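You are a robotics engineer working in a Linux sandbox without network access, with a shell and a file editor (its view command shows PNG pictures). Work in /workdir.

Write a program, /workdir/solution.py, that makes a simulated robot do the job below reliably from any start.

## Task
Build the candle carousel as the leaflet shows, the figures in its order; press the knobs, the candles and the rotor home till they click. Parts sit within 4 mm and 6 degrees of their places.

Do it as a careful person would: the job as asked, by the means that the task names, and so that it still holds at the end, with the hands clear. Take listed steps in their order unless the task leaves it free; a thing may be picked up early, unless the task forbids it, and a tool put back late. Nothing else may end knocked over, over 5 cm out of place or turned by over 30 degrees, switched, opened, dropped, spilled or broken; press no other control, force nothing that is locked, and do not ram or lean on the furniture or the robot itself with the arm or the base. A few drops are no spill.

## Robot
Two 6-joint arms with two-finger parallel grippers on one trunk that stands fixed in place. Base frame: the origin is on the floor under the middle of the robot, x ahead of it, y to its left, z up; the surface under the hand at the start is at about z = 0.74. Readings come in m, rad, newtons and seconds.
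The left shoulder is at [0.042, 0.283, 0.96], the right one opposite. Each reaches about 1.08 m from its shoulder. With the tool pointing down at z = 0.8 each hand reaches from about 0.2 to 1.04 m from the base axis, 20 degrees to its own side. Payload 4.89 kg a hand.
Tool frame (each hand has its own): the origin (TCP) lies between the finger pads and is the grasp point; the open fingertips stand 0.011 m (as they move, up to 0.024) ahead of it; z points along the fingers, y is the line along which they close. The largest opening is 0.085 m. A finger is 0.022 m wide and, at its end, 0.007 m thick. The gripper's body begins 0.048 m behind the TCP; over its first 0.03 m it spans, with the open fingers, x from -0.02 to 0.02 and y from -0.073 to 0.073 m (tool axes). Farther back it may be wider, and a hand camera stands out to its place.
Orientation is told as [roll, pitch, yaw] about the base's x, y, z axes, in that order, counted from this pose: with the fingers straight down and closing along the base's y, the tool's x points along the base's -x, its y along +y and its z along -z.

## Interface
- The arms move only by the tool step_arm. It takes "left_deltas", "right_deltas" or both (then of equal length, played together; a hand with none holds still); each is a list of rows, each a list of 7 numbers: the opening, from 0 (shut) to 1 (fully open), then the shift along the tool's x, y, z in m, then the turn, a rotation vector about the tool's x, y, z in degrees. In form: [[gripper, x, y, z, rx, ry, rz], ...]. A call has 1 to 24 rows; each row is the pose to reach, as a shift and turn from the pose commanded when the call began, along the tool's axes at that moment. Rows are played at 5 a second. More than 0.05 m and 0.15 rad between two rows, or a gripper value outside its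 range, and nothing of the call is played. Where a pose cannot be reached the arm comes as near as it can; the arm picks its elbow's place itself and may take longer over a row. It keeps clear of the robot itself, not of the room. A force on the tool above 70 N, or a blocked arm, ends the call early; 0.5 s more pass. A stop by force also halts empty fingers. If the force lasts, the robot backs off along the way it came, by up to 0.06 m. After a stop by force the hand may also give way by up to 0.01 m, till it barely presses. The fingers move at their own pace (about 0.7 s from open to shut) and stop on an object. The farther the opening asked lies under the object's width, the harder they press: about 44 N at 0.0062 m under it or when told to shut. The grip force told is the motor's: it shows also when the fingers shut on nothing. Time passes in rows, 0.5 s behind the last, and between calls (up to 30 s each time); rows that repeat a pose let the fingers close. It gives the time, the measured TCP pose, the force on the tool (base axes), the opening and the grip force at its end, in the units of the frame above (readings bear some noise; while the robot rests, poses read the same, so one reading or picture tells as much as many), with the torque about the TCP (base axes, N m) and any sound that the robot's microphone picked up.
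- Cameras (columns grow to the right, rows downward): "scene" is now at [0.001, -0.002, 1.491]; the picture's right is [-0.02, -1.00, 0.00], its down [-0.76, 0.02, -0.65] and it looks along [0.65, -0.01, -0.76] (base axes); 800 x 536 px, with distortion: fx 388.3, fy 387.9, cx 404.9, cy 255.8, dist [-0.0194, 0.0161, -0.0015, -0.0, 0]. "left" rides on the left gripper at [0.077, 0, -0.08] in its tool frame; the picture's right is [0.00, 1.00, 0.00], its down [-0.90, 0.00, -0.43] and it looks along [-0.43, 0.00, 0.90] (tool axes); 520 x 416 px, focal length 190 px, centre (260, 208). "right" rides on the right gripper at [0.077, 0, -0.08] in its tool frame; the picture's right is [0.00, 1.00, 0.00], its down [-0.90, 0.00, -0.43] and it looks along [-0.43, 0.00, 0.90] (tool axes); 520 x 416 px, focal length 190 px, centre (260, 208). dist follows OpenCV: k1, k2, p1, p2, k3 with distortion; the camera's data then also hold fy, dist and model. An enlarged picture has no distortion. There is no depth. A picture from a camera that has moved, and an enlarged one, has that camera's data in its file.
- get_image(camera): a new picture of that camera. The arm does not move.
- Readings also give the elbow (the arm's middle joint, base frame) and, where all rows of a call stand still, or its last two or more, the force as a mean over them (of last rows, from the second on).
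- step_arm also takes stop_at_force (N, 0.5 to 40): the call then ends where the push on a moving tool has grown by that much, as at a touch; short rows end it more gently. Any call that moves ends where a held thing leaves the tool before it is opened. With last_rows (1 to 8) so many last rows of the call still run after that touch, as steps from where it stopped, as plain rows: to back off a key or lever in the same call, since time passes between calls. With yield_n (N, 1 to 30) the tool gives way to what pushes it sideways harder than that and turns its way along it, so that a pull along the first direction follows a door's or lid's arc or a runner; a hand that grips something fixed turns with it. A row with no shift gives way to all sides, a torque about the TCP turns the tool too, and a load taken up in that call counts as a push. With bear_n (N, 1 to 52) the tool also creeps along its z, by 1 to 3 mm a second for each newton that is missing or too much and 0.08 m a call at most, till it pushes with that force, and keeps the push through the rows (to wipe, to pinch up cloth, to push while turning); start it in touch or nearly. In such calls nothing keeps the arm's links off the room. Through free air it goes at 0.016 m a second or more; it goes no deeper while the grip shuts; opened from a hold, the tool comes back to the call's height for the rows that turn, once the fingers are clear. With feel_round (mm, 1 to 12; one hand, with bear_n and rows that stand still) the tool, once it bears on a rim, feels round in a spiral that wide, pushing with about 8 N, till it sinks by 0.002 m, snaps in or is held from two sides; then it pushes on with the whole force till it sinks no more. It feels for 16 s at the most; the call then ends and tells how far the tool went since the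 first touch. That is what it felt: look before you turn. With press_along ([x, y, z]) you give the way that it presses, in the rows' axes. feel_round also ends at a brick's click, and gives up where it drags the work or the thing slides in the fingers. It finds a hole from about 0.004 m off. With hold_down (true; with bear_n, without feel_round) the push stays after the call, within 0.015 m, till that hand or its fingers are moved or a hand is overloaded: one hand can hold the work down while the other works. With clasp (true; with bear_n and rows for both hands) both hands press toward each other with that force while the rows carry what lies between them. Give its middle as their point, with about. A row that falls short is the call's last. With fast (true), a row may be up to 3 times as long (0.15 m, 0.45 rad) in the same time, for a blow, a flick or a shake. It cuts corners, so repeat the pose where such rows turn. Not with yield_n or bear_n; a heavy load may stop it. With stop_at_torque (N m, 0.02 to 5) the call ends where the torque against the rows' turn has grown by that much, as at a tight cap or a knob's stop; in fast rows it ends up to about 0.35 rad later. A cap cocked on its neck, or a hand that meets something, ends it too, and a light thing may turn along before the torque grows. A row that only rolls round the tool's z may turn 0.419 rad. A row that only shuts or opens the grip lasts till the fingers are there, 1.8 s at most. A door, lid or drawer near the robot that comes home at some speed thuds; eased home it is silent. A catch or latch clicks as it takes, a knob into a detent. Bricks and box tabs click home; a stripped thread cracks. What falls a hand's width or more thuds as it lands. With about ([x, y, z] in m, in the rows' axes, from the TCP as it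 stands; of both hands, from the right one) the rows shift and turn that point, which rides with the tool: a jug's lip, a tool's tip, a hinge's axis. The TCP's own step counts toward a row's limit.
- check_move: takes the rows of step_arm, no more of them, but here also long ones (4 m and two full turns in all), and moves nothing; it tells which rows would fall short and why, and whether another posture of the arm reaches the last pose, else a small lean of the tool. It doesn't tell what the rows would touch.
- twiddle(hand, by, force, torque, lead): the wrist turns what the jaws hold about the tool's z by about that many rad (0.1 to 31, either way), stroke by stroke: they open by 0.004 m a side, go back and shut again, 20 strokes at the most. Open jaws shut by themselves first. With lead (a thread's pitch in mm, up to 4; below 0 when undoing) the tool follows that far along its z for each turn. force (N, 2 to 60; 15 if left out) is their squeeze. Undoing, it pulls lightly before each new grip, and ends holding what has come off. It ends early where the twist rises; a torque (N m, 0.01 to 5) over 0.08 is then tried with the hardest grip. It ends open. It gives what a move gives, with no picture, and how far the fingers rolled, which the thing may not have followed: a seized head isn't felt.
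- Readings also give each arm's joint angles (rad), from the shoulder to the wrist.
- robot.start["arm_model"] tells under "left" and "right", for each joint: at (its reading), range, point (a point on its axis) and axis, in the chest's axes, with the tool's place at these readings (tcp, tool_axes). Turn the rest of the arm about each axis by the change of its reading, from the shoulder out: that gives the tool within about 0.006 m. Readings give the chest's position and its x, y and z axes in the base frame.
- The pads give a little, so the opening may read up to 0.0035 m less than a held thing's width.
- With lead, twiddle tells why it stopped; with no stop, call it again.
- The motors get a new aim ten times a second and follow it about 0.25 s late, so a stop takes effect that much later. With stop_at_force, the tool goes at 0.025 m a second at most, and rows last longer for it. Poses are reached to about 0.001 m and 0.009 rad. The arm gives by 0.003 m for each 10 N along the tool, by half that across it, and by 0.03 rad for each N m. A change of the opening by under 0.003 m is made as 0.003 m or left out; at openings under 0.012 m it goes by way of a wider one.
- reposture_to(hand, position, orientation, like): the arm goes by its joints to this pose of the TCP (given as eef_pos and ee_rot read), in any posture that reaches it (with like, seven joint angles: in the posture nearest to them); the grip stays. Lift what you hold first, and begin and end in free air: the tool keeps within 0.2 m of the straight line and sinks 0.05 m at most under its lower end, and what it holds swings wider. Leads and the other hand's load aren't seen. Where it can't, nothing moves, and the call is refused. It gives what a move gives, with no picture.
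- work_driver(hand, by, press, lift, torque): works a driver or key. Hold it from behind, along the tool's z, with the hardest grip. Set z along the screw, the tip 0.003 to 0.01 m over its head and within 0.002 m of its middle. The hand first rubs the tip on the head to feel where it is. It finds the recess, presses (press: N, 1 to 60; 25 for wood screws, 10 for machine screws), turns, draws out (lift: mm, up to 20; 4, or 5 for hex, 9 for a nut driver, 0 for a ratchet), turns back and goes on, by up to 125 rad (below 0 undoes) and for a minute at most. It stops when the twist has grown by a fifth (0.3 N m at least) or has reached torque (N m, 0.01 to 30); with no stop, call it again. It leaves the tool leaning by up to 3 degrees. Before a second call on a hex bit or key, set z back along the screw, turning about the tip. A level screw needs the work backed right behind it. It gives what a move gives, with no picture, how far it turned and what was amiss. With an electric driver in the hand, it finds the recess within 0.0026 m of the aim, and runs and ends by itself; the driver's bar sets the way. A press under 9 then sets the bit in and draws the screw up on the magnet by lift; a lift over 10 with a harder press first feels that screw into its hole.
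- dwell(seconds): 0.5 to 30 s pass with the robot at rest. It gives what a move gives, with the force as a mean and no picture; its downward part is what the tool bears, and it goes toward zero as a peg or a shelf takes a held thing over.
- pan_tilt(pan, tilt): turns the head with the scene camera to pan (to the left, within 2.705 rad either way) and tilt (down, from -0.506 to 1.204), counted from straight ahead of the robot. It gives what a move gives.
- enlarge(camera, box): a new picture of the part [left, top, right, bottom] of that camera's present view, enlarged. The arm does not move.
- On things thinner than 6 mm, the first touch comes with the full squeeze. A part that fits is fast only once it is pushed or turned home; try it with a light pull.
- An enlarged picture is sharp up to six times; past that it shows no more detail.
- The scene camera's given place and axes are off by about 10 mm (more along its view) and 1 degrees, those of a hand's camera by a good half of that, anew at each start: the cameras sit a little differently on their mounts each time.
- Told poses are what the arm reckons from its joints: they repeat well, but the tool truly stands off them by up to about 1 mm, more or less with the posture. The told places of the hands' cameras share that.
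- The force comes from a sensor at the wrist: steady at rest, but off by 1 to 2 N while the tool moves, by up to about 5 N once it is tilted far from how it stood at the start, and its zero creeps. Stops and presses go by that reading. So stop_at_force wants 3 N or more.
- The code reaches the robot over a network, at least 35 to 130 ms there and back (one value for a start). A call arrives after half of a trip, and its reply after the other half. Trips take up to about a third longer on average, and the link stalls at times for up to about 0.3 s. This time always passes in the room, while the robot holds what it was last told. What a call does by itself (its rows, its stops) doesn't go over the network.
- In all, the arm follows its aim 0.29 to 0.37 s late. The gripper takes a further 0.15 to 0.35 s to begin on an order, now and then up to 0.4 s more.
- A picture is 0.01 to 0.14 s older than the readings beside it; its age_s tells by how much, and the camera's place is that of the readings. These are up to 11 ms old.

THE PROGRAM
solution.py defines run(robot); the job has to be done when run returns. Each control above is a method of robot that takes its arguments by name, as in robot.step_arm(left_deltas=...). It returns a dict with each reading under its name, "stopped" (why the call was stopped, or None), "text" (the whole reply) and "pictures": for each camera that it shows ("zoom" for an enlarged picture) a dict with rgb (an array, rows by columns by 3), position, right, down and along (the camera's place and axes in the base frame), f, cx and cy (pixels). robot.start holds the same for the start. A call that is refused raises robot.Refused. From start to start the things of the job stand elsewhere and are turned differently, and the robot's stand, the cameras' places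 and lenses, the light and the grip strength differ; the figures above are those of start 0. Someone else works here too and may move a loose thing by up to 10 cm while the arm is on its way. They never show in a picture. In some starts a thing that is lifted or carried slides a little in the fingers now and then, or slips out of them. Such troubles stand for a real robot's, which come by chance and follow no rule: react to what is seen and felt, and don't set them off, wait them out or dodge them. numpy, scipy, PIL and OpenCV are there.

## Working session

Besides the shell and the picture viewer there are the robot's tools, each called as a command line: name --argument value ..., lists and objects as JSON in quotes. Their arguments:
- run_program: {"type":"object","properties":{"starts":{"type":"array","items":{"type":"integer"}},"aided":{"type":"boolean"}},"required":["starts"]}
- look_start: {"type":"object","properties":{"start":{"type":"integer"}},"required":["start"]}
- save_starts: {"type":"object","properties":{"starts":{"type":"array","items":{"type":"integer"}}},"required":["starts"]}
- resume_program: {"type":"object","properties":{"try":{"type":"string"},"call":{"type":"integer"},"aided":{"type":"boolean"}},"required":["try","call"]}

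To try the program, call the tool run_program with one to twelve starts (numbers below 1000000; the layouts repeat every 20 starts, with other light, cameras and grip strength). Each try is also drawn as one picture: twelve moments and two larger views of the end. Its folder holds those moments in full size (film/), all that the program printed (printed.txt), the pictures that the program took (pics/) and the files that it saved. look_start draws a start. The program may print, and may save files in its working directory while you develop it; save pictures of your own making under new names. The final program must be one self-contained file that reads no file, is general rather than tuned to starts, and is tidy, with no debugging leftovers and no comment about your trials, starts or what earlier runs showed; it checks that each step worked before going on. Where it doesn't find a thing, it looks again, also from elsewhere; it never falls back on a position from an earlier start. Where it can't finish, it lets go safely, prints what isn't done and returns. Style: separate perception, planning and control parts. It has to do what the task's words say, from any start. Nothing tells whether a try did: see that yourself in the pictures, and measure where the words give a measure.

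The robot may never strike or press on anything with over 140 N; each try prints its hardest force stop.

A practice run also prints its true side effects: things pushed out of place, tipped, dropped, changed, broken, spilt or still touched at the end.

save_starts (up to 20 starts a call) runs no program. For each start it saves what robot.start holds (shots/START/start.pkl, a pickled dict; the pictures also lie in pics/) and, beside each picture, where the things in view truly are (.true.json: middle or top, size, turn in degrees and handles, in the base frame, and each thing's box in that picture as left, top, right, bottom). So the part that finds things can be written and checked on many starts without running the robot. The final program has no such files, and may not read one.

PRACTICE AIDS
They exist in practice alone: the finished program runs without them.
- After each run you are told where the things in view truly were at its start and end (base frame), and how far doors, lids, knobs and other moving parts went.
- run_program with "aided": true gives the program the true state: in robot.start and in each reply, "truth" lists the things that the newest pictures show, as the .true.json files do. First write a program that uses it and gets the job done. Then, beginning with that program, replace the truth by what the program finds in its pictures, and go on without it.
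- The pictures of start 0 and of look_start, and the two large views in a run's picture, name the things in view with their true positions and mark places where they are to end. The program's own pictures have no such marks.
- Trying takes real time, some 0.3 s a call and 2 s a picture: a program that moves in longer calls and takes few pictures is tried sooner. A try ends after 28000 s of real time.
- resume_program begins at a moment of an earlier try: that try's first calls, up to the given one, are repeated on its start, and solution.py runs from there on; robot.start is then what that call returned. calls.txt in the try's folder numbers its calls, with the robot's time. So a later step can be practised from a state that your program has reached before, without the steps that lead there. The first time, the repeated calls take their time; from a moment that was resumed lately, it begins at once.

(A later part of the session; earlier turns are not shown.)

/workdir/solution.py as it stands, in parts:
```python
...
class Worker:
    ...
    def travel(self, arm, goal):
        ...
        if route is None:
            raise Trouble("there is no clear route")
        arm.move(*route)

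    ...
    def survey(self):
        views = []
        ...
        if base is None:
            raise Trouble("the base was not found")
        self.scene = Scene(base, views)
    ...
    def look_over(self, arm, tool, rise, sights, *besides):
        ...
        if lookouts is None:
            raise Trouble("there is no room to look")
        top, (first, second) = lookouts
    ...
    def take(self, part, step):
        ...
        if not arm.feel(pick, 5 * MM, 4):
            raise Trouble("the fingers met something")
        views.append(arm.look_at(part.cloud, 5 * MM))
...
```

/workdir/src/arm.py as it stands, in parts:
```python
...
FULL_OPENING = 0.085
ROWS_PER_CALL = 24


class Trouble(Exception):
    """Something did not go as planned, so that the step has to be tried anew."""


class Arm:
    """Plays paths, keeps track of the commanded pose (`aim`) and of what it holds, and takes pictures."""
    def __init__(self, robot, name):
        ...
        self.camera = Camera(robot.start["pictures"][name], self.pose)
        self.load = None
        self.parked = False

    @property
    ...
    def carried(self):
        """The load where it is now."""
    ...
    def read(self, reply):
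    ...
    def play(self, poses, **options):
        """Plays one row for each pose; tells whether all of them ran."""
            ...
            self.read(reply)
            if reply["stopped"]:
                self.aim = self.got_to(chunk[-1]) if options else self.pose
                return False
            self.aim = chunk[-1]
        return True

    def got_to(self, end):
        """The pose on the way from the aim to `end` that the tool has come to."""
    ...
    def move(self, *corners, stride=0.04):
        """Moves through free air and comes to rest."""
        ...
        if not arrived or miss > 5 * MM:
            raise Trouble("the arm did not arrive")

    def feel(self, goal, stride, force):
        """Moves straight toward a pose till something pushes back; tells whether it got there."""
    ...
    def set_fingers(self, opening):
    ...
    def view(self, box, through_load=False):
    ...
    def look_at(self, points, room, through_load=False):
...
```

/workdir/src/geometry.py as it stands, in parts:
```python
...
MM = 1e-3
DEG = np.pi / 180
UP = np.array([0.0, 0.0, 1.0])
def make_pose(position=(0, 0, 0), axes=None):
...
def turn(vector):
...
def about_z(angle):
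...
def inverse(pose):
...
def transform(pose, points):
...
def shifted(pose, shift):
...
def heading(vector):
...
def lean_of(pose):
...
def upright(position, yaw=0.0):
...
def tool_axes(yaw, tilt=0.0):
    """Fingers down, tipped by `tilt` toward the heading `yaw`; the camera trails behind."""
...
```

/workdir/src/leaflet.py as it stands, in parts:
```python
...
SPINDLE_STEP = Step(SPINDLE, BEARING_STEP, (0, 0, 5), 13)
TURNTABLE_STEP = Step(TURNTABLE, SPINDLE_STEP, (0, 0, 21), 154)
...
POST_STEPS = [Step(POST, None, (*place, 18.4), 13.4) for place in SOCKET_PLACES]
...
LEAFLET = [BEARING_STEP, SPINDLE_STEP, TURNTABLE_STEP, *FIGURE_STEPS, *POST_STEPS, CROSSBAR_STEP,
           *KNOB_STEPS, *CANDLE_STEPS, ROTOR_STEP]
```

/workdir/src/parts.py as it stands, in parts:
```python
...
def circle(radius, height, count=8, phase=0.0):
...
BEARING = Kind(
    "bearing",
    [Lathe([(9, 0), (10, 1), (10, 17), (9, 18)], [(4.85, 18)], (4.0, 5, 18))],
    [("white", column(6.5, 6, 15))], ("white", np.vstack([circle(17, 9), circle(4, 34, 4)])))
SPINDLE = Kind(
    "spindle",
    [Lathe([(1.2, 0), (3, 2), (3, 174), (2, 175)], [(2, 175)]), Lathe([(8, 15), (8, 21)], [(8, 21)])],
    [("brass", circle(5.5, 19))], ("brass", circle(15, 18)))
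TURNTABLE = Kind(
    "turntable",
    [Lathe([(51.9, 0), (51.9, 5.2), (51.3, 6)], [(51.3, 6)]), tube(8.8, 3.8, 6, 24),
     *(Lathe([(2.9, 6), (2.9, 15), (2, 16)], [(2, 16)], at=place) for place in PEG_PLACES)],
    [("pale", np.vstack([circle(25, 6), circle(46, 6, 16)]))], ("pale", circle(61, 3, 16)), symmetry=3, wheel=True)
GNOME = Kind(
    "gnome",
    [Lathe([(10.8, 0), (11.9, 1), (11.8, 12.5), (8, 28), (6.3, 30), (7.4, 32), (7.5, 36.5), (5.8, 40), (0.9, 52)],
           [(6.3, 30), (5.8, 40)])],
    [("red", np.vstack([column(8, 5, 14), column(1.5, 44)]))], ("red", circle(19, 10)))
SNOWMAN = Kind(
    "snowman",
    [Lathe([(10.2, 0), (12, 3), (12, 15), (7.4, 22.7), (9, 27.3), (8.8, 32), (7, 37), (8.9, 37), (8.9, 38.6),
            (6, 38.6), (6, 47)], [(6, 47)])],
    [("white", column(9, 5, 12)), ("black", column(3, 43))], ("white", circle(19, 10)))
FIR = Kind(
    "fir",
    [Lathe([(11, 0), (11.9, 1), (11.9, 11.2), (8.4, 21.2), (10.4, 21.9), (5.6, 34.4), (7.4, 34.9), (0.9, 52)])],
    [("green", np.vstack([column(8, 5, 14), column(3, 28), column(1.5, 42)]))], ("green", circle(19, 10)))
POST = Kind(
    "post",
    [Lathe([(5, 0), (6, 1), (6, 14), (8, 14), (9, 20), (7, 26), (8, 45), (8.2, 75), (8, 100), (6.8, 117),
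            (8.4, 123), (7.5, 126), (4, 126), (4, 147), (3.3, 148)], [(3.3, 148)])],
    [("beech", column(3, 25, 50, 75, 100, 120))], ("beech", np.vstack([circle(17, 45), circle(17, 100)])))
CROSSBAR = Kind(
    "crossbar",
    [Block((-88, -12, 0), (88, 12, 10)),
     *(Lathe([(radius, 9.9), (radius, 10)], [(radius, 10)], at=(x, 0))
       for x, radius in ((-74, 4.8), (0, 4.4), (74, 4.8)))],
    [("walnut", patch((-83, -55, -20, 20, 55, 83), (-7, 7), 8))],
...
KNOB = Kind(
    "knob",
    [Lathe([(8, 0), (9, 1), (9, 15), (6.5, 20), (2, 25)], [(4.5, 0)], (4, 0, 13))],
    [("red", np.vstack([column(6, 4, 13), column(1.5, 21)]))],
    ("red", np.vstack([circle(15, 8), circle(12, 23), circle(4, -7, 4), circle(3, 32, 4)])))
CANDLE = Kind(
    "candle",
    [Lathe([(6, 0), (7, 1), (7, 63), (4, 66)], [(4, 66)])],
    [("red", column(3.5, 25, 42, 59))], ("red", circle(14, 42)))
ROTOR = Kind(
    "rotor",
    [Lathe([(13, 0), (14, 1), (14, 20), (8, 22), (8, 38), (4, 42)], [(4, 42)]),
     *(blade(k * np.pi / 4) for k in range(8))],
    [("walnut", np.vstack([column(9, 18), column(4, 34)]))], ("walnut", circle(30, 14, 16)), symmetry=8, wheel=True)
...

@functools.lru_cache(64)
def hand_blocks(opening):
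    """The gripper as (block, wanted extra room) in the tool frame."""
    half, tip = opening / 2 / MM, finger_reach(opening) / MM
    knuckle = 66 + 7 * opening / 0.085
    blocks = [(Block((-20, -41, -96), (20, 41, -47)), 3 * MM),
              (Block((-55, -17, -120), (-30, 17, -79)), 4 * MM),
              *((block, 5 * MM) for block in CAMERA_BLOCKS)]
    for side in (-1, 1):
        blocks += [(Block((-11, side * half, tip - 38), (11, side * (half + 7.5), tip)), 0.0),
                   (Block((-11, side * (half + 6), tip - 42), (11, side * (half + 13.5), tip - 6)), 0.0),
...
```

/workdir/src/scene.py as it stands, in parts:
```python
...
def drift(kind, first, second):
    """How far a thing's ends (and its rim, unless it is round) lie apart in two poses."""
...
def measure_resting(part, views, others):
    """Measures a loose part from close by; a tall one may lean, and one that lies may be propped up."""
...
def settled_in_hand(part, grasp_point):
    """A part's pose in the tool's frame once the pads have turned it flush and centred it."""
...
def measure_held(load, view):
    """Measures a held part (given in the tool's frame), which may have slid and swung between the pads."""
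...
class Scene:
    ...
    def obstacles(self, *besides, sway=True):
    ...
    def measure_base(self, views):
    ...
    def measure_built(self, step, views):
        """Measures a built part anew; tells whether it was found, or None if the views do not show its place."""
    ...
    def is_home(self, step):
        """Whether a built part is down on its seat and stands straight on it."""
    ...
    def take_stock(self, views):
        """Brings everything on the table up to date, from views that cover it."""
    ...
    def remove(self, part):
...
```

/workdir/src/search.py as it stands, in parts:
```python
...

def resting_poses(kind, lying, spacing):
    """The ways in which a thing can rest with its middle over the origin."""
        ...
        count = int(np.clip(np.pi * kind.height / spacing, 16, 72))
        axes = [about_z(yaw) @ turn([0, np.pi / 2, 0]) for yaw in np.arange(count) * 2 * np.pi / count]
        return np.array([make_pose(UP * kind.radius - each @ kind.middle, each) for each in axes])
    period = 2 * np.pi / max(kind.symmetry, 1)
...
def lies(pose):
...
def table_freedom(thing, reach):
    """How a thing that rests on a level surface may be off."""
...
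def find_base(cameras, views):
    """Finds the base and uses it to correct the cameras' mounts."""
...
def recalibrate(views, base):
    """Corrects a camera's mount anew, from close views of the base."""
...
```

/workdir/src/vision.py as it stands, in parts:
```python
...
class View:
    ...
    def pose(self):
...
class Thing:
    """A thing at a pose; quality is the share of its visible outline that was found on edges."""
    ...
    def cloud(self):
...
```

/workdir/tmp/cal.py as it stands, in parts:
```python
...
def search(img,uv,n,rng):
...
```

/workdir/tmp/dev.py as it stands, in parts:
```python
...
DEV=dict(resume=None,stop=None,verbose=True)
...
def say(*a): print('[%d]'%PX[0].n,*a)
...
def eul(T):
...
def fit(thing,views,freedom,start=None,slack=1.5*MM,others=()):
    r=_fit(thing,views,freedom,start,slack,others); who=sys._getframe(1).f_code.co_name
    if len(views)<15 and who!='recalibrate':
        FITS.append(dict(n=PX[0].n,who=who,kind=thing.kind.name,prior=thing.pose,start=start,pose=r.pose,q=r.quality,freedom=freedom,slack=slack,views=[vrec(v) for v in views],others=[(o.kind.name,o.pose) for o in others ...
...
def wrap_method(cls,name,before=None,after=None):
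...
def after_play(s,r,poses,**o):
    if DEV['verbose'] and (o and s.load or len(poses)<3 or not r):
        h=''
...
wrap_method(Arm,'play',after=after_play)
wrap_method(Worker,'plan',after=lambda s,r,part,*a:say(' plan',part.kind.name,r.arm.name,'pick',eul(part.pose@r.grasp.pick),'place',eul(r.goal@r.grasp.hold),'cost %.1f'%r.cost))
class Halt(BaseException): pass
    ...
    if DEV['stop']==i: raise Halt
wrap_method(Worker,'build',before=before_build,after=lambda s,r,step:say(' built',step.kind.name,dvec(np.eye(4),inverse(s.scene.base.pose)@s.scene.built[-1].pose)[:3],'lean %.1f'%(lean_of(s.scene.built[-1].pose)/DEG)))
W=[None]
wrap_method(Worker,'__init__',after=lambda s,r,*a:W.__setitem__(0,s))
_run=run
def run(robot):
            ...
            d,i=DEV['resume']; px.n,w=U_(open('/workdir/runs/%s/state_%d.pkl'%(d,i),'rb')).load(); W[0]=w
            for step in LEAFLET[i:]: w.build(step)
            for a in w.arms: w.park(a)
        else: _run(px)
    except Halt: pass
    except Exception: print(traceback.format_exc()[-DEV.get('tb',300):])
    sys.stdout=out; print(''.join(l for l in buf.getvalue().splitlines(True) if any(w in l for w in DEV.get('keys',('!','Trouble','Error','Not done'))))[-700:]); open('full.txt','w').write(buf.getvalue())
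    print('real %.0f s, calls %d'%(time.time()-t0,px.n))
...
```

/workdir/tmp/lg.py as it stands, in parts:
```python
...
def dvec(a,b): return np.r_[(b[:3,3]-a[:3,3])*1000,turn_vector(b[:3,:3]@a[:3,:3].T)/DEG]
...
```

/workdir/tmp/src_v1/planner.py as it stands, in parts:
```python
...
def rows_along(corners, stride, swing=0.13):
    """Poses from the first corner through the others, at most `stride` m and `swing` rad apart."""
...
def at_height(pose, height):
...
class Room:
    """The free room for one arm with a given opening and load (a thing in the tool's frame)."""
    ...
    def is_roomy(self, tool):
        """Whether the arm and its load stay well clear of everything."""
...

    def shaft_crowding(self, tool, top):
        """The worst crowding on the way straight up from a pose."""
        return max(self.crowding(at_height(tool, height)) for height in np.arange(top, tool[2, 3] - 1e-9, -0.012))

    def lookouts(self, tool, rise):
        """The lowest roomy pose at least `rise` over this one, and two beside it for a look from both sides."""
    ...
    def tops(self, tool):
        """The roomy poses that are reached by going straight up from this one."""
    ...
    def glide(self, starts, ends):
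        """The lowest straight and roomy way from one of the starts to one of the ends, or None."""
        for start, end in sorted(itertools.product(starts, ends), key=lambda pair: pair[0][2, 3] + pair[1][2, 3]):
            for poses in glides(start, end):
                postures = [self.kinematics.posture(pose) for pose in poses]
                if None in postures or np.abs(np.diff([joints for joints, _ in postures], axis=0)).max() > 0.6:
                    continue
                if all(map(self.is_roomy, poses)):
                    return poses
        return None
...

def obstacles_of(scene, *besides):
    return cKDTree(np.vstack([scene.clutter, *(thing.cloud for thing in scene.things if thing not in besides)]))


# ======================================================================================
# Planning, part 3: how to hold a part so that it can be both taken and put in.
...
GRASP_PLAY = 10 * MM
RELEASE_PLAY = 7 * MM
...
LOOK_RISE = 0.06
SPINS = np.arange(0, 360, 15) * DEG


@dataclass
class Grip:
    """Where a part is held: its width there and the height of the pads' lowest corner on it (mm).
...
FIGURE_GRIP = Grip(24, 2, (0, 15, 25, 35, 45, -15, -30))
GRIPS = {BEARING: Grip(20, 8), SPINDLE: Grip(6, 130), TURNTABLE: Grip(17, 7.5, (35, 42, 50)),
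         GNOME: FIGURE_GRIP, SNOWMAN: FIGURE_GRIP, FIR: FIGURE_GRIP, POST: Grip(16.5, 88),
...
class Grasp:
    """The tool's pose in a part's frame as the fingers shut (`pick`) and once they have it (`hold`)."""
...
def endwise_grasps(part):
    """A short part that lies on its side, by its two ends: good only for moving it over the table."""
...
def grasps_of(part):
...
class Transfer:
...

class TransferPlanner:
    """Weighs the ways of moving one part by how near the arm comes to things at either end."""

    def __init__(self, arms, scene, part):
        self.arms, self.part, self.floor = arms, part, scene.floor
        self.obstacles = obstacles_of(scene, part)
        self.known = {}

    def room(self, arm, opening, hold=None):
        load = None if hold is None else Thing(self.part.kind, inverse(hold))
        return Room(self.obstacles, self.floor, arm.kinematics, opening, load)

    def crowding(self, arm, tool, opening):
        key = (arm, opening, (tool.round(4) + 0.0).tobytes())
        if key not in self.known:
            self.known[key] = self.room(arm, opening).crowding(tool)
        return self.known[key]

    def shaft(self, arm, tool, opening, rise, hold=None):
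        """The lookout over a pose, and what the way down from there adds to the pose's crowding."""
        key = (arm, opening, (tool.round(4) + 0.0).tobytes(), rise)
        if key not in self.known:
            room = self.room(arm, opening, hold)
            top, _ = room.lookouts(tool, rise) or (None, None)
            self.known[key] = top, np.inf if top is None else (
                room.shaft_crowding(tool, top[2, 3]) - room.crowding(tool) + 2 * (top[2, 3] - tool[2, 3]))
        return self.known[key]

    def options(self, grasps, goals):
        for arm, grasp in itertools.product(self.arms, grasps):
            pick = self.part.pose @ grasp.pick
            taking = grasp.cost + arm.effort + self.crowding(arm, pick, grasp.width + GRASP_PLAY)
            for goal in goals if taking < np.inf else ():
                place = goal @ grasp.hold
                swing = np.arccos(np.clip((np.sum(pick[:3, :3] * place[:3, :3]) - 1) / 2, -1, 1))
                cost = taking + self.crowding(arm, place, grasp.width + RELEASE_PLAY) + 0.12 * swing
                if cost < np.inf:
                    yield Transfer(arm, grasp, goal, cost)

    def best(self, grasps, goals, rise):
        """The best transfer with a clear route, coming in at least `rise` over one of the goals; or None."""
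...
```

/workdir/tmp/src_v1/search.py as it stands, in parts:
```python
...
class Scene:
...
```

```bash
cd /workdir && python - <<'E'
def sub(f,a,b,n=1):
    t=open(f).read(); assert t.count(a)>=1,(f,a); open(f,'w').write(t.replace(a,b,n))
P='src/planner.py'
sub(P,'''def obstacles_of(scene, *besides):
    return cKDTree(np.vstack([scene.clutter, *(thing.cloud for thing in scene.things if thing not in besides)]))


''','')
sub(P,'''                if all(map(self.is_roomy, poses)):
                    return poses''','''                if all(map(self.is_roomy, poses)):
                    return [start, start, *poses, end, end]''')
sub(P,'''        """The lowest straight and roomy way from one of the starts to one of the ends, or None."""''','''        """The lowest straight and roomy way from one of the starts to one of the ends, or None.

        It lingers at both ends, so that the arm cuts no corner.
        """''')
t=open(P).read(); i=t.index('class TransferPlanner:')
t=t[:i]+'''class TransferPlanner:
    """Weighs the ways of moving one part by how near the arm comes to things at either end."""

    def __init__(self, arms, scene, part):
        self.arms, self.scene, self.part = arms, scene, part
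        self.before, self.after = scene.obstacles(), scene.obstacles(part)
        self.close_by = scene.obstacles(part, sway=part.kind not in (TURNTABLE, CROSSBAR))
        self.known = {}

    def room(self, arm, opening, hold=None):
        """The room on the way to the part, or, given how it is held, on the way with it."""
        load = None if hold is None else Thing(self.part.kind, inverse(hold))
        return Room(self.after if load else self.before, self.scene.floor, arm.kinematics, opening, load)

    def crowding(self, arm, tool, opening):
        key = (arm, opening, (tool.round(4) + 0.0).tobytes())
        if key not in self.known:
            self.known[key] = Room(self.close_by, self.scene.floor, arm.kinematics, opening).crowding(tool)
        return self.known[key]

    def shaft(self, arm, tool, opening, rise, hold=None):
        """The lookout over a pose, and what the way down from there adds to the pose's crowding."""
        key = (arm, opening, (tool.round(4) + 0.0).tobytes(), rise)
        if key not in self.known:
            top, _ = self.room(arm, opening, hold).lookouts(tool, rise) or (None, None)
            self.known[key] = top, np.inf
            if top is not None:
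                way = top[2, 3] - tool[2, 3]
                worst = max(self.crowding(arm, shifted(tool, UP * up), opening) for up in np.arange(0, way, 0.012))
                self.known[key] = top, worst - self.crowding(arm, tool, opening) + 2 * way
        return self.known[key]

    def options(self, grasps, goals):
        for arm, grasp in itertools.product(self.arms, grasps):
            pick = self.part.pose @ grasp.pick
            taking = 0 if arm.load else grasp.cost + arm.effort + self.crowding(arm, pick, grasp.width + GRASP_PLAY)
            for goal in goals if taking < np.inf else ():
                place = goal @ grasp.hold
                swing = np.arccos(np.clip((np.sum(pick[:3, :3] * place[:3, :3]) - 1) / 2, -1, 1))
                cost = taking + self.crowding(arm, place, grasp.width + RELEASE_PLAY) + 0.12 * swing
                if cost < np.inf:
                    yield Transfer(arm, grasp, goal, cost)

    def best(self, grasps, goals, rise):
        """The best transfer with a clear route, coming in at least `rise` over one of the goals; or None."""
        best, routes_left = None, 25
        for option in sorted(self.options(grasps, goals), key=lambda option: option.cost):
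            if not routes_left or best and best.cost < option.cost + 0.6:
                break
            arm, grasp, pick = option.arm, option.grasp, self.part.pose @ option.grasp.pick
            opening = grasp.width + GRASP_PLAY
            above_pick, taking = (pick, 0) if arm.load else self.shaft(arm, pick, opening, LOOK_RISE)
            above_goal, leaving = self.shaft(arm, option.goal @ grasp.hold, grasp.width + RELEASE_PLAY, rise, grasp.hold)
            option.cost += taking + leaving
            if option.cost < (best.cost if best else np.inf):
                routes_left -= 1
                if (self.room(arm, grasp.width, grasp.hold).route(pick, above_goal)
                        and (arm.load or self.room(arm, opening).route(arm.aim, above_pick))):
                    best = option
        return best

    def grasps(self, endwise=False):
        """The grasps to choose from: just the present one if the part is in a hand."""
        arm = self.arms[0]
        if arm.load:
            return [Grasp(inverse(arm.load.pose), inverse(arm.load.pose), arm.width, 0.0)]
        endwise = endwise and lies(self.part.pose) and self.part.kind in (KNOB, BEARING)
        return grasps_of(self.part) + (list(endwise_grasps(self.part)) if endwise else [])

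    def to_seat(self, step):
        seat, period = self.scene.seat(step), {TURNTABLE: 4, CROSSBAR: 12, ROTOR: 3}.get(step.kind, 1)
        goals = [seat @ upright((0, 0, 0), yaw) for yaw in SPINS[::period]]
        return self.best(self.grasps(), goals, rise_for(step))

    def to_open_place(self):
        """A transfer to the place on the table that has the most room."""
        places, kind = self.scene.places, self.part.kind
        places = places[np.all((places[:, :2] > HANDY_AREA[0]) & (places[:, :2] < HANDY_AREA[1]), axis=1)]
        room = np.minimum(cKDTree(self.after.data[:, :2]).query(places[:, :2])[0], max(kind.radius, kind.height / 2) + 0.11)
        place = places[np.argmax(room - 0.05 * np.linalg.norm(places - self.part.middle, axis=1))]
        goals = [upright(place, yaw) @ rest for yaw in SPINS for rest in rests_like(self.part)]
        return self.best(self.grasps(endwise=True), goals, LOOK_RISE)


def rise_for(step):
    """How high over its seat a part is brought for a look."""
    return step.depth * MM + 0.04


def rests_like(part):
    """How a part may be set down on the table, with its middle over the origin."""
    stands = lean_of(part.pose) < 45 * DEG and part.kind not in (SPINDLE, POST, CANDLE)
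    if stands or part.kind.symmetry:
        return [np.eye(4)]
    spin = heading(-part.pose[2, :2])
    return [lying_pose(part.kind) @ upright((0, 0, 0), -spin)]


def gates_of(scene, step):
    """The poses at which a part, on its way down, meets a tip or a mouth; and the pose in which it ends."""
    seat = scene.seat(step)
    if step.kind not in (TURNTABLE, CROSSBAR):
        return [seat @ upright(UP * step.depth * MM)], seat
    spindle = scene.built[SPINDLE_STEP]
    tip = transform(spindle.pose, UP * SPINDLE.height)
    if step.kind is TURNTABLE:
        seat = upright(spindle.pose[:3, 3] + np.array(step.place) * MM, heading(seat[:3, 0]))
        return [make_pose(tip, seat[:3, :3]), at_height(seat, tip[2] - 0.02)], seat
    first, second = (transform(scene.built[post].pose, UP * POST.height) for post in POST_STEPS)
    mouth = upright((first + second) / 2, heading(first - second))
    return [make_pose(tip, mouth[:3, :3]), mouth], at_height(mouth, seat[2, 3])
'''
t=t.replace('''    def shaft_crowding(self, tool, top):
        """The worst crowding on the way straight up from a pose."""
        return max(self.crowding(at_height(tool, height)) for height in np.arange(top, tool[2, 3] - 1e-9, -0.012))

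''','')
t=t.replace("SPINS = np.arange(0, 360, 15) * DEG\n","SPINS = np.arange(0, 360, 15) * DEG\nHANDY_AREA = np.array([(0.38, -0.4), (0.74, 0.4)])\n")
t=t.replace("TURNTABLE: Grip(17, 7.5,","TURNTABLE: Grip(17.5, 7.5,")
open(P,'w').write(t)
sub('src/search.py','''def resting_poses(kind, lying, spacing):''','''@functools.lru_cache
def lying_pose(kind):
    """How a round part lies on its side: its top toward x, its middle over the origin."""
    weight = np.average(kind.cloud[:, 2], weights=np.hypot(*kind.cloud[:, :2].T)) * UP
    choices = [turn([0, angle * DEG, 0]) for angle in np.arange(80, 110, 0.25)]
    axes = max(choices, key=lambda axes: ((kind.cloud - weight) @ axes[2]).min())
    return make_pose(-(axes @ kind.middle) * (1, 1, 0) - UP * (kind.cloud @ axes[2]).min(), axes)


def resting_poses(kind, lying, spacing):''')
sub('src/search.py','''        axes = [about_z(yaw) @ turn([0, np.pi / 2, 0]) for yaw in np.arange(count) * 2 * np.pi / count]
        return np.array([make_pose(UP * kind.radius - each @ kind.middle, each) for each in axes])''','''        return np.array([upright((0, 0, 0), yaw) @ lying_pose(kind) for yaw in np.arange(count) * 2 * np.pi / count])''')
A='src/arm.py'
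sub(A,'''class Arm:''','''class Dropped(Trouble):
    """The part slipped out of the fingers."""


class Arm:''')
sub(A,'''            if reply["stopped"]:
                self.aim = self.got_to(chunk[-1]) if options else self.pose
                return False
            self.aim = chunk[-1]
        return True
''','''            felt = reply["stopped"] and "as much as was asked" in reply["stopped"]
            self.aim = self.got_to(chunk[-1]) if felt else self.pose if reply["stopped"] else chunk[-1]
            if self.load and self.width < EMPTY_WIDTH:
                part, self.load = self.carried, None
                raise Dropped(f"the {part.kind.name} slipped out of the fingers", part.middle)
            if reply["stopped"]:
                return False
        return True
''')
sub(A,"ROWS_PER_CALL = 24\n","EMPTY_WIDTH = 2.5 * MM\nROWS_PER_CALL = 24\n")
sub(A,'''    """Something did not go as planned, so that the step has to be tried anew."""
''','''    """Something did not go as planned, so that the step has to be tried anew; `place` is where to look."""

    def __init__(self, message, place=None):
        super().__init__(message)
        self.place = place
''')
sub(A,'''class Dropped(Trouble):
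    """The part slipped out of the fingers."""


''','')
sub(A,'raise Dropped(','raise Trouble(')
sub(A,'''        self.load = None
        self.parked = False
''','''        self.load = self.first_seen = None
        self.parked = False
''')
E
cat > src/skills.py <<'E'
from arm import *
# ======================================================================================
# Control, part 2: getting about and looking.
# ======================================================================================

SURVEY_HEIGHT = 1.15
SURVEY_STOPS = ((0.47, 0.36, -20, 0), (0.76, 0.36, 5, 10), (0.80, 0.08, 30, 12), (0.62, 0.15, 75, 0), (0.50, 0.05, 15, 0))
SURVEY_BOXES = ([20, 0, 307, 230], [213, 0, 500, 230])
PARKING_PLACE = np.array([0.38, 0.62, 1.2])

# Ways to look at a spot: the hand's yaw and tilt (degrees), and where the spot is from the camera (m, tool axes).
CALIBRATION_LOOKS = ((-60, 20, (-0.03, 0, 0.2)), (0, 0, (-0.025, 0, 0.17)), (0, 35, (-0.035, 0, 0.24)),
                     (60, 10, (-0.025, 0, 0.17)), (120, 20, (-0.03, 0, 0.2)))
ALL_ROUND_LOOKS = ((0, 30, (-0.04, 0, 0.28)), (0, 0, (-0.04, 0.17, 0.25)), (0, -15, (0.05, 0, 0.27)),
                   (0, 0, (-0.04, -0.17, 0.25)))


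class Lookout:
    """Moves the arms through the room, one at a time, and keeps the scene up to date."""

    def __init__(self, robot):
        self.arms = [Arm(robot, "right"), Arm(robot, "left")]
        self.scene = None

    def room(self, arm):
        opening = arm.width if arm.load else arm.opening
        return Room(self.scene.obstacles(), self.scene.floor, arm.kinematics, opening, arm.load)

    def travel(self, arm, goal):
        for other in self.arms:
            if other is not arm:
                self.park(other)
        route = self.room(arm).route(arm.aim, goal)
        if route is None:
            raise Trouble("there is no clear route")
        arm.parked = False
        arm.move(*route)

    def park(self, arm):
        if not arm.parked:
            place = make_pose(PARKING_PLACE * (1, arm.kinematics.side, 1), tool_axes(0))
            route = self.room(arm).route(arm.aim, place) if self.scene else None
            arm.move(*(route or [at_height(arm.aim, max(SURVEY_HEIGHT, arm.aim[2, 3]))] * 3 + [place]))
            arm.parked = True

    def survey(self, shift=(0, 0, 0)):
        """Views that cover the table, from high above it."""
        views = []
        for arm, other in (self.arms[::-1], self.arms):
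            self.park(other)
            if self.scene:
                self.park(arm)
            arm.opening, arm.parked, side = FULL_OPENING, False, arm.kinematics.side
            arm.move(at_height(arm.aim, max(SURVEY_HEIGHT, arm.aim[2, 3])))
            for x, y, yaw, tilt in SURVEY_STOPS:
                arm.move(make_pose(np.array([x, side * y, SURVEY_HEIGHT]) + shift, tool_axes(side * yaw * DEG, tilt * DEG)))
                views += [arm.view(box) for box in SURVEY_BOXES]
        return views

    def look_around(self, arm, points, looks):
        """Views of some points from several sides, each from as near as there is room."""
        views, middle = [], (points.min(axis=0) + points.max(axis=0)) / 2
        arm.set_fingers(FULL_OPENING)
        room = self.room(arm)
        for yaw, tilt, sight in looks:
            axes = tool_axes(-arm.kinematics.side * yaw * DEG, tilt * DEG)
            for scale in np.arange(1, 2, 0.15):
                tool = make_pose(middle - axes @ (arm.camera.mount[:3, 3] + scale * np.array(sight)), axes)
                if room.is_roomy(tool) and room.route(arm.aim, tool):
                    self.travel(arm, tool)
                    views.append(arm.look_at(points, 5 * MM))
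                    break
        return views

    def look_over(self, arm, tool, rise, *sights):
        """Goes to the lookout over a tool pose; gives it, and views of each (points, room) from both its sides."""
        lookouts = self.room(arm).lookouts(tool, rise)
        if lookouts is None:
            raise Trouble("there is no room to look")
        top, (first, second) = lookouts
        self.travel(arm, first)
        views = [arm.look_at(*sight) for sight in sights]
        arm.move(second)
        return top, views + [arm.look_at(*sight) for sight in sights]

    def get_ready(self):
        """Finds the base and the parts, and the true mounts of both cameras."""
        views = self.survey()
        base = find_base([arm.camera for arm in self.arms], views)
        if base is None:
            raise Trouble("the base was not found")
        self.scene = Scene(base)
        self.scene.take_stock(views)
        for arm in self.arms:
            seen = recalibrate(self.look_around(arm, base.cloud, CALIBRATION_LOOKS), base)
            self.scene.move(None, seen.pose)

    def measure_build(self, steps, views):
        """Measures the base and the parts of these steps; those must be found where they were built in."""
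        if not self.scene.measure_base(views):
            raise Trouble("the base is not where it was", self.scene.base.middle)
        for step in steps:
            if self.scene.measure_built(step, views) is False:
                raise Trouble(f"the {step.kind.name} is not where it was put", self.scene.base.middle)


# ======================================================================================
# Control, part 3: taking parts and putting them in.
# ======================================================================================

AWKWARD = 3.0
TOUCH_FORCE, SEAT_FORCE, PRESS_FORCE = 4, 6, 52
FEEL_ROUND = np.vstack([np.zeros(3), circle(1.2, 0, 6), circle(2.4, 0, 10)]) * MM


def supports_of(step):
    """The steps whose parts show where this step's part has to go."""
    if step.kind is CROSSBAR:
        return [SPINDLE_STEP, *POST_STEPS]
    return [SPINDLE_STEP, TURNTABLE_STEP] if step.host is TURNTABLE_STEP else [step.host] * bool(step.host)


class Builder(Lookout):
    def plan(self, part, step):
        """Takes a part straight to its seat, or first to an open place if it is awkward to get at."""
        planner = TransferPlanner(self.arms, self.scene, part)
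        direct = planner.to_seat(step)
        if direct and direct.cost < AWKWARD:
            return direct, True
        staging = planner.to_open_place()
        if staging and (direct is None or staging.cost < direct.cost - 1):
            return staging, False
        if direct is None:
            raise Trouble(f"there is no way to get at the {part.kind.name}", part.middle)
        return direct, True

    def fetch(self, step):
        """Gets a part for this step into a hand, held so that it can be put in."""
        for _ in range(6):
            part = next((part for part in self.scene.loose if part.kind is step.kind), None)
            if part is None:
                raise Trouble(f"no {step.kind.name} was found", self.scene.base.middle)
            transfer, to_seat = self.plan(part, step)
            if self.take(part, transfer):
                if to_seat:
                    return transfer
                self.set_down(transfer.arm, transfer.goal)
        raise Trouble(f"the {step.kind.name} could not be taken")

    def take(self, part, transfer):
        """Looks at a part from close by and takes it; tells False if it lies too far off for this transfer."""
        scene, arm, grasp = self.scene, transfer.arm, transfer.grasp
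        arm.opening = grasp.width + GRASP_PLAY
        top, views = self.look_over(arm, part.pose @ grasp.pick, LOOK_RISE, (part.cloud, 12 * MM))
        others = scene.near(part.middle, 0.2, part)
        seen = measure_resting(part, views, others)
        if seen.quality < SEEN:
            scene.remove(part)
            raise Trouble(f"the {part.kind.name} is not where it was", part.middle)
        moved, part.pose = drift(part.kind, part.pose, seen.pose), seen.pose
        if moved > 4 * MM:
            return False
        pick = part.pose @ grasp.pick
        arm.move(at_height(pick, top[2, 3]))
        if not arm.feel(pick, 5 * MM, TOUCH_FORCE):
            raise Trouble("the fingers met something", part.middle)
        last_view = arm.look_at(part.cloud, 5 * MM)
        if fit(part, [last_view], table_freedom(part, MM), others=others).quality < 0.6 * seen.quality:
            scene.remove(part)
            raise Trouble(f"the {part.kind.name} has been moved", part.middle)
        part.pose = fit(part, [*views, last_view], table_freedom(part, MM), others=others).pose
        self.grip(arm, part, grasp)
        arm.feel(shifted(arm.aim, UP * 0.025), 5 * MM, 12)
        return True

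    def grip(self, arm, part, grasp):
        arm.set_fingers(0)
        if abs(arm.width - grasp.width) > 3.5 * MM:
            arm.set_fingers(grasp.width + GRASP_PLAY)
            raise Trouble(f"the fingers missed the {part.kind.name}", part.middle)
        self.scene.remove(part)
        pads = transform(inverse(part.pose) @ arm.pose, UP * 15 * MM)
        held = Thing(part.kind, inverse(arm.pose) @ part.pose)
        arm.load = Thing(part.kind, settled_in_hand(held, UP * np.clip(pads[2], 0, part.kind.height)))
        arm.first_seen = measure_held(arm.load, arm.look_at(arm.carried.cloud, 10 * MM, through_load=True))

    def check_load(self, arm):
        """Looks whether the part has slid in the fingers since it was last seen, and allows for it."""
        seen = measure_held(arm.first_seen, arm.look_at(arm.carried.cloud, 10 * MM, through_load=True))
        if drift(seen.kind, seen.pose, arm.first_seen.pose) > 0.8 * MM and seen.quality > 0.7 * arm.first_seen.quality:
            arm.load, arm.first_seen = Thing(seen.kind, seen.pose @ inverse(arm.first_seen.pose) @ arm.load.pose), seen

    def let_go(self, arm):
        """Opens the fingers a little and draws the hand straight up; gives the part where it was left."""
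        arm.play([at_height(arm.aim, arm.pose[2, 3])])
        part, arm.load = arm.carried, None
        arm.set_fingers(arm.width + RELEASE_PLAY)
        arm.move(shifted(arm.aim, UP * 0.03), stride=0.01)
        return part

    def set_down(self, arm, goal):
        self.travel(arm, shifted(goal @ inverse(arm.load.pose), UP * LOOK_RISE))
        self.check_load(arm)
        tool = goal @ inverse(arm.load.pose)
        arm.move(shifted(tool, UP * 0.03))
        arm.feel(shifted(tool, UP * 4 * MM), 5 * MM, TOUCH_FORCE)
        arm.feel(shifted(tool, -UP * 3 * MM), 1 * MM, TOUCH_FORCE)
        self.scene.loose.insert(0, self.let_go(arm))

    def put_in(self, arm, step, goal):
        """Brings the held part over its seat, turned like `goal`, and lowers it home."""
        scene = self.scene
        spin = upright((0, 0, 0), heading((inverse(scene.seat(step)) @ goal)[:3, 0]))

        def tool_at(pose, height=0.0):
            return pose @ upright(UP * height) @ spin @ inverse(arm.load.pose)

        gates, seat = gates_of(scene, step)
        whole = np.vstack([thing.cloud for thing in (scene.base, *scene.built.values())])
        top, views = self.look_over(arm, tool_at(seat), rise_for(step), (whole, 5 * MM), (gates[0][None, :3, 3], 25 * MM))
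        self.measure_build(supports_of(step), views)
        if step.host is TURNTABLE_STEP or step.kind is ROTOR:
            spin = upright((0, 0, 0), heading((inverse(scene.seat(step)) @ goal)[:3, 0]))
        gates, seat = gates_of(scene, step)
        arm.move(at_height(tool_at(gates[0], 0.015), top[2, 3]), tool_at(gates[0], 0.015), stride=0.02)
        self.check_load(arm)
        aside = np.zeros(3)
        for gate in gates:
            aside = self.thread(arm, tool_at(gate, 3 * MM), tool_at(gate, -4 * MM))
        if step.host is TURNTABLE_STEP:
            arm.feel(shifted(tool_at(seat, 0.7 * MM), aside), 1 * MM, TOUCH_FORCE)
        elif arm.feel(shifted(tool_at(seat, 3 * MM), aside), 4 * MM, SEAT_FORCE):
            arm.feel(shifted(tool_at(seat, -4 * MM), aside), 1 * MM, SEAT_FORCE)
        if step.clicks:
            self.press(arm)
        if (inverse(seat) @ arm.carried.pose)[2, 3] > min(0.6 * step.depth, 8) * MM:
            raise Trouble(f"the {step.kind.name} does not go down")
        scene.built[step] = self.let_go(arm)

    def thread(self, arm, above, below):
        """Feels the part past a tip or a mouth, trying a little aside if it catches; gives how far aside."""
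        for aside in FEEL_ROUND:
            if aside.any():
                arm.move(shifted(arm.aim, (above - arm.aim)[2, 3] * UP), stride=0.01)
            if arm.feel(shifted(above, aside), 4 * MM, SEAT_FORCE) and arm.feel(shifted(below, aside), 1 * MM, TOUCH_FORCE):
                return aside
        raise Trouble(f"the {arm.load.kind.name} does not go in")

    def press(self, arm):
        """Pushes straight down, a little harder each time, till it clicks."""
        clicks = arm.clicks
        for _ in range(14):
            arm.play(rows_along([arm.aim, shifted(arm.aim, -UP * 2 * MM)], 1.01 * MM))
            if arm.clicks > clicks or arm.force[2] > PRESS_FORCE:
                break
        return arm.clicks > clicks

    def check(self, arm, step):
        """Looks whether the part of this step is home."""
        scene = self.scene
        part = scene.built[step]
        whole = np.vstack([thing.cloud for thing in (scene.base, *scene.built.values())])
        _, views = self.look_over(arm, arm.aim, 0.025, (whole, 5 * MM), (part.cloud, 10 * MM))
        self.measure_build([*supports_of(step), step], views)
        if not scene.is_home(step):
            print("NOT HOME", step.kind.name)

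    def build(self, step):
        transfer = self.fetch(step)
        self.put_in(transfer.arm, step, transfer.goal)
        self.check(transfer.arm, step)
E
cat > src/job.py <<'E'
from skills import *


def recover(worker, trouble):
    arm = next((arm for arm in worker.arms if not arm.parked), worker.arms[0])
    if arm.load or trouble.place is None:
        raise trouble
    arm.move(shifted(arm.aim, UP * 0.04), stride=0.01)
    arm.move(*worker.room(arm).tops(arm.aim)[:1])
    area = np.r_[trouble.place[:2], worker.scene.floor] + circle(150, 0) * MM
    views = worker.look_around(arm, area, ALL_ROUND_LOOKS) + worker.survey()
    worker.scene.measure_base(views)
    worker.scene.take_stock(views)
    if worker.scene.wanted:
        raise Trouble("missing " + " ".join(kind.name for kind in worker.scene.wanted))


def work(worker):
    for _ in range(4):
        try:
            for step in LEAFLET:
                if step not in worker.scene.built:
                    worker.build(step)
            break
        except Trouble as trouble:
            print("Trouble", trouble)
            recover(worker, trouble)
    for arm in worker.arms:
        worker.park(arm)


def run(robot):
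    worker = Builder(robot)
    worker.get_ready()
    work(worker)
E
python - <<'E'
t=open('/workdir/tmp/dev.py').read()
t=t.replace("wrap_method(Worker,'plan',after=lambda s,r,part,*a:say(' plan',part.kind.name,r.arm.name,'pick',eul(part.pose@r.grasp.pick),'place',eul(r.goal@r.grasp.hold),'cost %.1f'%r.cost))",
"wrap_method(Builder,'plan',after=lambda s,r,part,*a:say(' plan',part.kind.name,r[0].arm.name,'pick',eul(part.pose@r[0].grasp.pick),'place',eul(r[0].goal@r[0].grasp.hold),'cost %.1f'%r[0].cost,'' if r[1] else 'STAGING'))")
t=t.replace("wrap_method(Worker,'build',before=before_build,after=lambda s,r,step:say(' built',step.kind.name,dvec(np.eye(4),inverse(s.scene.base.pose)@s.scene.built[-1].pose)[:3],'lean %.1f'%(lean_of(s.scene.built[-1].pose)/DEG)))",
"wrap_method(Builder,'build',before=before_build,after=lambda s,r,step:say(' built',step.kind.name,dvec(np.eye(4),inverse(s.scene.seat(step))@s.scene.built[step].pose)[:3],'lean %.1f'%(lean_of(s.scene.built[step].pose)/DEG)))")
t=t.replace("wrap_method(Worker,'__init__'","wrap_method(Builder,'__init__'")
t=t.replace("""            for step in LEAFLET[i:]: w.build(step)
            for a in w.arms: w.park(a)
""","""            work(w)
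""")
t=t.replace("if len(views)<15 and who!='recalibrate':","if len(views)<15 and who!='recalibrate' and sys._getframe(2).f_code.co_name!='<genexpr>':")
t=t.replace("if DEV['verbose'] and (o and s.load or len(poses)<3 or not r):","if DEV['verbose'] and (o and s.load or s.load and len(poses)<3 or not r):")
t=t.replace("('!','Trouble','Error','Not done')","('!','Trouble','Error','Not done','NOT')")
open('/workdir/tmp/dev.py','w').write(t)
E
./mk "" && python - <<'E'
exec(open('/workdir/tmp/lg.py').read().split("if __name__")[0])
for k in (BEARING,SPINDLE,GNOME,SNOWMAN,FIR,POST,KNOB,CANDLE): p=lying_pose(k); print(k.name,lean_of(p)/DEG,transform(p,k.middle)*1000)
E
```

```text
2069 lines
bearing 90.0 [ 0.  0. 10.]
spindle 91.75 [0.   0.   5.89]
gnome 100.25 [0.   0.   9.09]
snowman 97.75 [ 0.    0.   10.68]
fir 100.75 [0.  0.  8.9]
post 90.25 [0.   0.   8.47]
knob 90.0 [0. 0. 9.]
candle 90.0 [0. 0. 7.]
```

run_program --starts '[3,6,9,2]'

```text
start 3: the program ran to its end; ended at 236 s after 149 calls; force stops 0; side effects: none; picture: runs/014_start3/film.png
truly, at the start (base frame, m): carousel base middle [0.663, 0.089, 0.756], turned -82.0 degrees; spindle bearing middle [0.712, -0.075, 0.749], turned -16.0 degrees; carousel spindle middle [0.805, -0.198, 0.832], turned 86.0 degrees; carousel turntable middle [0.53, 0.305, 0.752], turned 31.0 degrees; wooden fir middle [0.59, -0.071, 0.766], turned -151.0 degrees; wooden snowman middle [0.471, -0.254, 0.763], turned 102.0 degrees; wooden gnome middle [0.514, -0.155, 0.766], turned 13.0 degrees; carousel post middle [0.81, -0.129, 0.819], turned 86.0 degrees; carousel post middle [0.801, -0.267, 0.819], turned 86.0 degrees; carousel crossbar middle [0.818, 0.077, 0.745], turned 82.0 degrees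; post knob middle [0.485, 0.117, 0.749], turned 124.0 degrees; post knob middle [0.516, -0.02, 0.749], turned -144.0 degrees; carousel rotor middle [0.713, 0.322, 0.761], turned 0.0 degrees; carousel candle middle [0.758, -0.126, 0.778], turned 86.0 degrees; carousel candle middle [0.755, -0.172, 0.778], turned 86.0 degrees; carousel candle middle [0.752, -0.217, 0.778], turned 86.0 degrees
truly, at the end (base frame, m): carousel base middle [0.663, 0.089, 0.756], turned -82.0 degrees; spindle bearing middle [0.663, 0.089, 0.767], turned -24.0 degrees; carousel spindle middle [0.662, 0.09, 0.85], turned 83.0 degrees; carousel turntable middle [0.663, 0.09, 0.796], turned 29.0 degrees; wooden fir middle [0.59, -0.071, 0.766], turned -151.0 degrees; wooden snowman middle [0.471, -0.254, 0.763], turned 102.0 degrees; wooden gnome middle [0.514, -0.155, 0.766], turned 13.0 degrees; carousel post middle [0.81, -0.129, 0.819], turned 86.0 degrees; carousel post middle [0.8, -0.267, 0.819], turned 86.0 degrees; carousel crossbar middle [0.818, 0.077, 0.745], turned 82.0 degrees; post knob middle [0.485, 0.117, 0.749], turned 124.0 degrees; post knob middle [0.516, -0.02, 0.749], turned -144.0 degrees; carousel rotor middle [0.713, 0.322, 0.761], turned 0.0 degrees; carousel candle middle [0.758, -0.126, 0.778], turned 86.0 degrees; carousel candle middle [0.755, -0.172, 0.778], turned 86.0 degrees; carousel candle middle [0.752, -0.217, 0.778], turned 86.0 degrees
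Trouble there is no clear route
    raise Trouble("there is no clear route")
<run_path>.Trouble: there is no clear route

real 256 s, calls 149

start 6: the program ran to its end; ended at 243 s after 158 calls; force stops 0; side effects: none; picture: runs/014_start6/film.png
truly, at the start (base frame, m): carousel base middle [0.495, -0.097, 0.756], turned 1.0 degrees; spindle bearing middle [0.674, -0.152, 0.749], turned -130.0 degrees; carousel spindle middle [0.774, -0.296, 0.832], turned 96.0 degrees; carousel turntable middle [0.52, 0.137, 0.752], turned -52.0 degrees; wooden fir middle [0.635, -0.205, 0.766], turned 148.0 degrees; wooden snowman middle [0.853, -0.379, 0.763], turned 61.0 degrees; wooden gnome middle [0.931, -0.341, 0.766], turned -23.0 degrees; carousel post middle [0.766, -0.227, 0.819], turned 96.0 degrees; carousel post middle [0.781, -0.365, 0.819], turned 96.0 degrees; carousel crossbar middle [0.715, -0.054, 0.745], turned 5.0 degrees; post knob middle [0.626, -0.304, 0.749], turned 21.0 degrees; post knob middle [0.717, -0.165, 0.749], turned 109.0 degrees; carousel rotor middle [0.759, 0.093, 0.761], turned 90.0 degrees; carousel candle middle [0.715, -0.233, 0.778], turned 96.0 degrees; carousel candle middle [0.72, -0.279, 0.778], turned 96.0 degrees; carousel candle middle [0.725, -0.324, 0.778], turned 96.0 degrees
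truly, at the end (base frame, m): carousel base middle [0.495, -0.097, 0.756], turned 1.0 degrees; spindle bearing middle [0.495, -0.097, 0.767], turned -129.0 degrees; carousel spindle middle [0.491, -0.099, 0.85], turned 90.0 degrees; carousel turntable middle [0.493, -0.098, 0.796], turned -30.0 degrees; wooden fir middle [0.635, -0.205, 0.766], turned 148.0 degrees; wooden snowman middle [0.853, -0.379, 0.763], turned 61.0 degrees; wooden gnome middle [0.931, -0.341, 0.766], turned -23.0 degrees; carousel post middle [0.766, -0.228, 0.819], turned 96.0 degrees; carousel post middle [0.781, -0.365, 0.819], turned 96.0 degrees; carousel crossbar middle [0.715, -0.054, 0.745], turned 5.0 degrees; post knob middle [0.626, -0.304, 0.749], turned 21.0 degrees; post knob middle [0.717, -0.165, 0.749], turned 109.0 degrees; carousel rotor middle [0.759, 0.093, 0.761], turned 90.0 degrees; carousel candle middle [0.714, -0.233, 0.778], turned 96.0 degrees; carousel candle middle [0.719, -0.279, 0.778], turned 96.0 degrees; carousel candle middle [0.724, -0.325, 0.778], turned 96.0 degrees
Trouble there is no clear route
    raise Trouble("there is no clear route")
<run_path>.Trouble: there is no clear route

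real 247 s, calls 158

start 9: the program ran to its end; ended at 238 s after 149 calls; force stops 0; side effects: none; picture: runs/014_start9/film.png
truly, at the start (base frame, m): carousel base middle [0.669, 0.036, 0.756], turned -94.0 degrees; spindle bearing middle [0.663, -0.143, 0.749], turned -178.0 degrees; carousel spindle middle [0.79, -0.235, 0.832], turned 89.0 degrees; carousel turntable middle [0.61, 0.234, 0.752], turned -113.0 degrees; wooden fir middle [0.861, -0.381, 0.766], turned 135.0 degrees; wooden snowman middle [0.614, -0.143, 0.763], turned -136.0 degrees; wooden gnome middle [0.604, -0.258, 0.766], turned -84.0 degrees; carousel post middle [0.791, -0.166, 0.819], turned 89.0 degrees; carousel post middle [0.788, -0.304, 0.819], turned 89.0 degrees; carousel crossbar middle [0.83, -0.036, 0.745], turned -85.0 degrees; post knob middle [0.582, -0.193, 0.749], turned -41.0 degrees; post knob middle [0.521, 0.034, 0.749], turned 154.0 degrees; carousel rotor middle [0.78, 0.235, 0.761], turned 90.0 degrees; carousel candle middle [0.739, -0.164, 0.778], turned 89.0 degrees; carousel candle middle [0.738, -0.21, 0.778], turned 89.0 degrees; carousel candle middle [0.737, -0.256, 0.778], turned 89.0 degrees
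truly, at the end (base frame, m): carousel base middle [0.669, 0.036, 0.756], turned -94.0 degrees; spindle bearing middle [0.668, 0.036, 0.767], turned -180.0 degrees; carousel spindle middle [0.67, 0.034, 0.85], turned 86.0 degrees; carousel turntable middle [0.669, 0.035, 0.796], turned -94.0 degrees; wooden fir middle [0.861, -0.381, 0.766], turned 135.0 degrees; wooden snowman middle [0.614, -0.143, 0.763], turned -136.0 degrees; wooden gnome middle [0.604, -0.258, 0.766], turned -84.0 degrees; carousel post middle [0.791, -0.166, 0.819], turned 89.0 degrees; carousel post middle [0.788, -0.304, 0.819], turned 89.0 degrees; carousel crossbar middle [0.83, -0.036, 0.745], turned -85.0 degrees; post knob middle [0.582, -0.193, 0.749], turned -41.0 degrees; post knob middle [0.521, 0.034, 0.749], turned 154.0 degrees; carousel rotor middle [0.78, 0.235, 0.761], turned 90.0 degrees; carousel candle middle [0.739, -0.164, 0.778], turned 89.0 degrees; carousel candle middle [0.738, -0.21, 0.778], turned 89.0 degrees; carousel candle middle [0.737, -0.256, 0.778], turned 89.0 degrees
Trouble there is no clear route
    raise Trouble("there is no clear route")
<run_path>.Trouble: there is no clear route

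real 250 s, calls 149

start 2: the program ran to its end; ended at 250 s after 161 calls; force stops 0; side effects: none; picture: runs/014_start2/film.png
truly, at the start (base frame, m): carousel base middle [0.541, 0.015, 0.756], turned 67.0 degrees; spindle bearing middle [0.667, -0.163, 0.749], turned -150.0 degrees; carousel spindle middle [0.859, -0.254, 0.832], turned 79.0 degrees; carousel turntable middle [0.643, 0.259, 0.752], turned -70.0 degrees; wooden fir middle [0.711, -0.289, 0.766], turned 105.0 degrees; wooden snowman middle [0.928, -0.392, 0.763], turned -1.0 degrees; wooden gnome middle [0.744, -0.032, 0.766], turned -31.0 degrees; carousel post middle [0.872, -0.186, 0.819], turned 79.0 degrees; carousel post middle [0.846, -0.321, 0.819], turned 79.0 degrees; carousel crossbar middle [0.804, 0.07, 0.745], turned -179.0 degrees; post knob middle [0.589, -0.397, 0.749], turned -7.0 degrees; post knob middle [0.718, 0.013, 0.749], turned -92.0 degrees; carousel rotor middle [0.81, 0.181, 0.761], turned 86.0 degrees; carousel candle middle [0.821, -0.176, 0.778], turned 79.0 degrees; carousel candle middle [0.812, -0.221, 0.778], turned 79.0 degrees; carousel candle middle [0.803, -0.266, 0.778], turned 79.0 degrees
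truly, at the end (base frame, m): carousel base middle [0.541, 0.015, 0.756], turned 67.0 degrees; spindle bearing middle [0.542, 0.015, 0.767], turned -142.0 degrees; carousel spindle middle [0.542, 0.018, 0.85], turned 82.0 degrees; carousel turntable middle [0.542, 0.015, 0.796], turned -99.0 degrees; wooden fir middle [0.711, -0.289, 0.766], turned 105.0 degrees; wooden snowman middle [0.928, -0.392, 0.763], turned -1.0 degrees; wooden gnome middle [0.744, -0.032, 0.766], turned -31.0 degrees; carousel post middle [0.872, -0.186, 0.819], turned 79.0 degrees; carousel post middle [0.846, -0.321, 0.819], turned 79.0 degrees; carousel crossbar middle [0.804, 0.07, 0.745], turned -179.0 degrees; post knob middle [0.589, -0.397, 0.749], turned -7.0 degrees; post knob middle [0.718, 0.013, 0.749], turned -92.0 degrees; carousel rotor middle [0.81, 0.181, 0.761], turned 86.0 degrees; carousel candle middle [0.821, -0.176, 0.778], turned 79.0 degrees; carousel candle middle [0.812, -0.221, 0.778], turned 79.0 degrees; carousel candle middle [0.803, -0.266, 0.778], turned 79.0 degrees
NOT HOME spindle
Trouble there is no clear route
    raise Trouble("there is no clear route")
<run_path>.Trouble: there is no clear route

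real 258 s, calls 161
```

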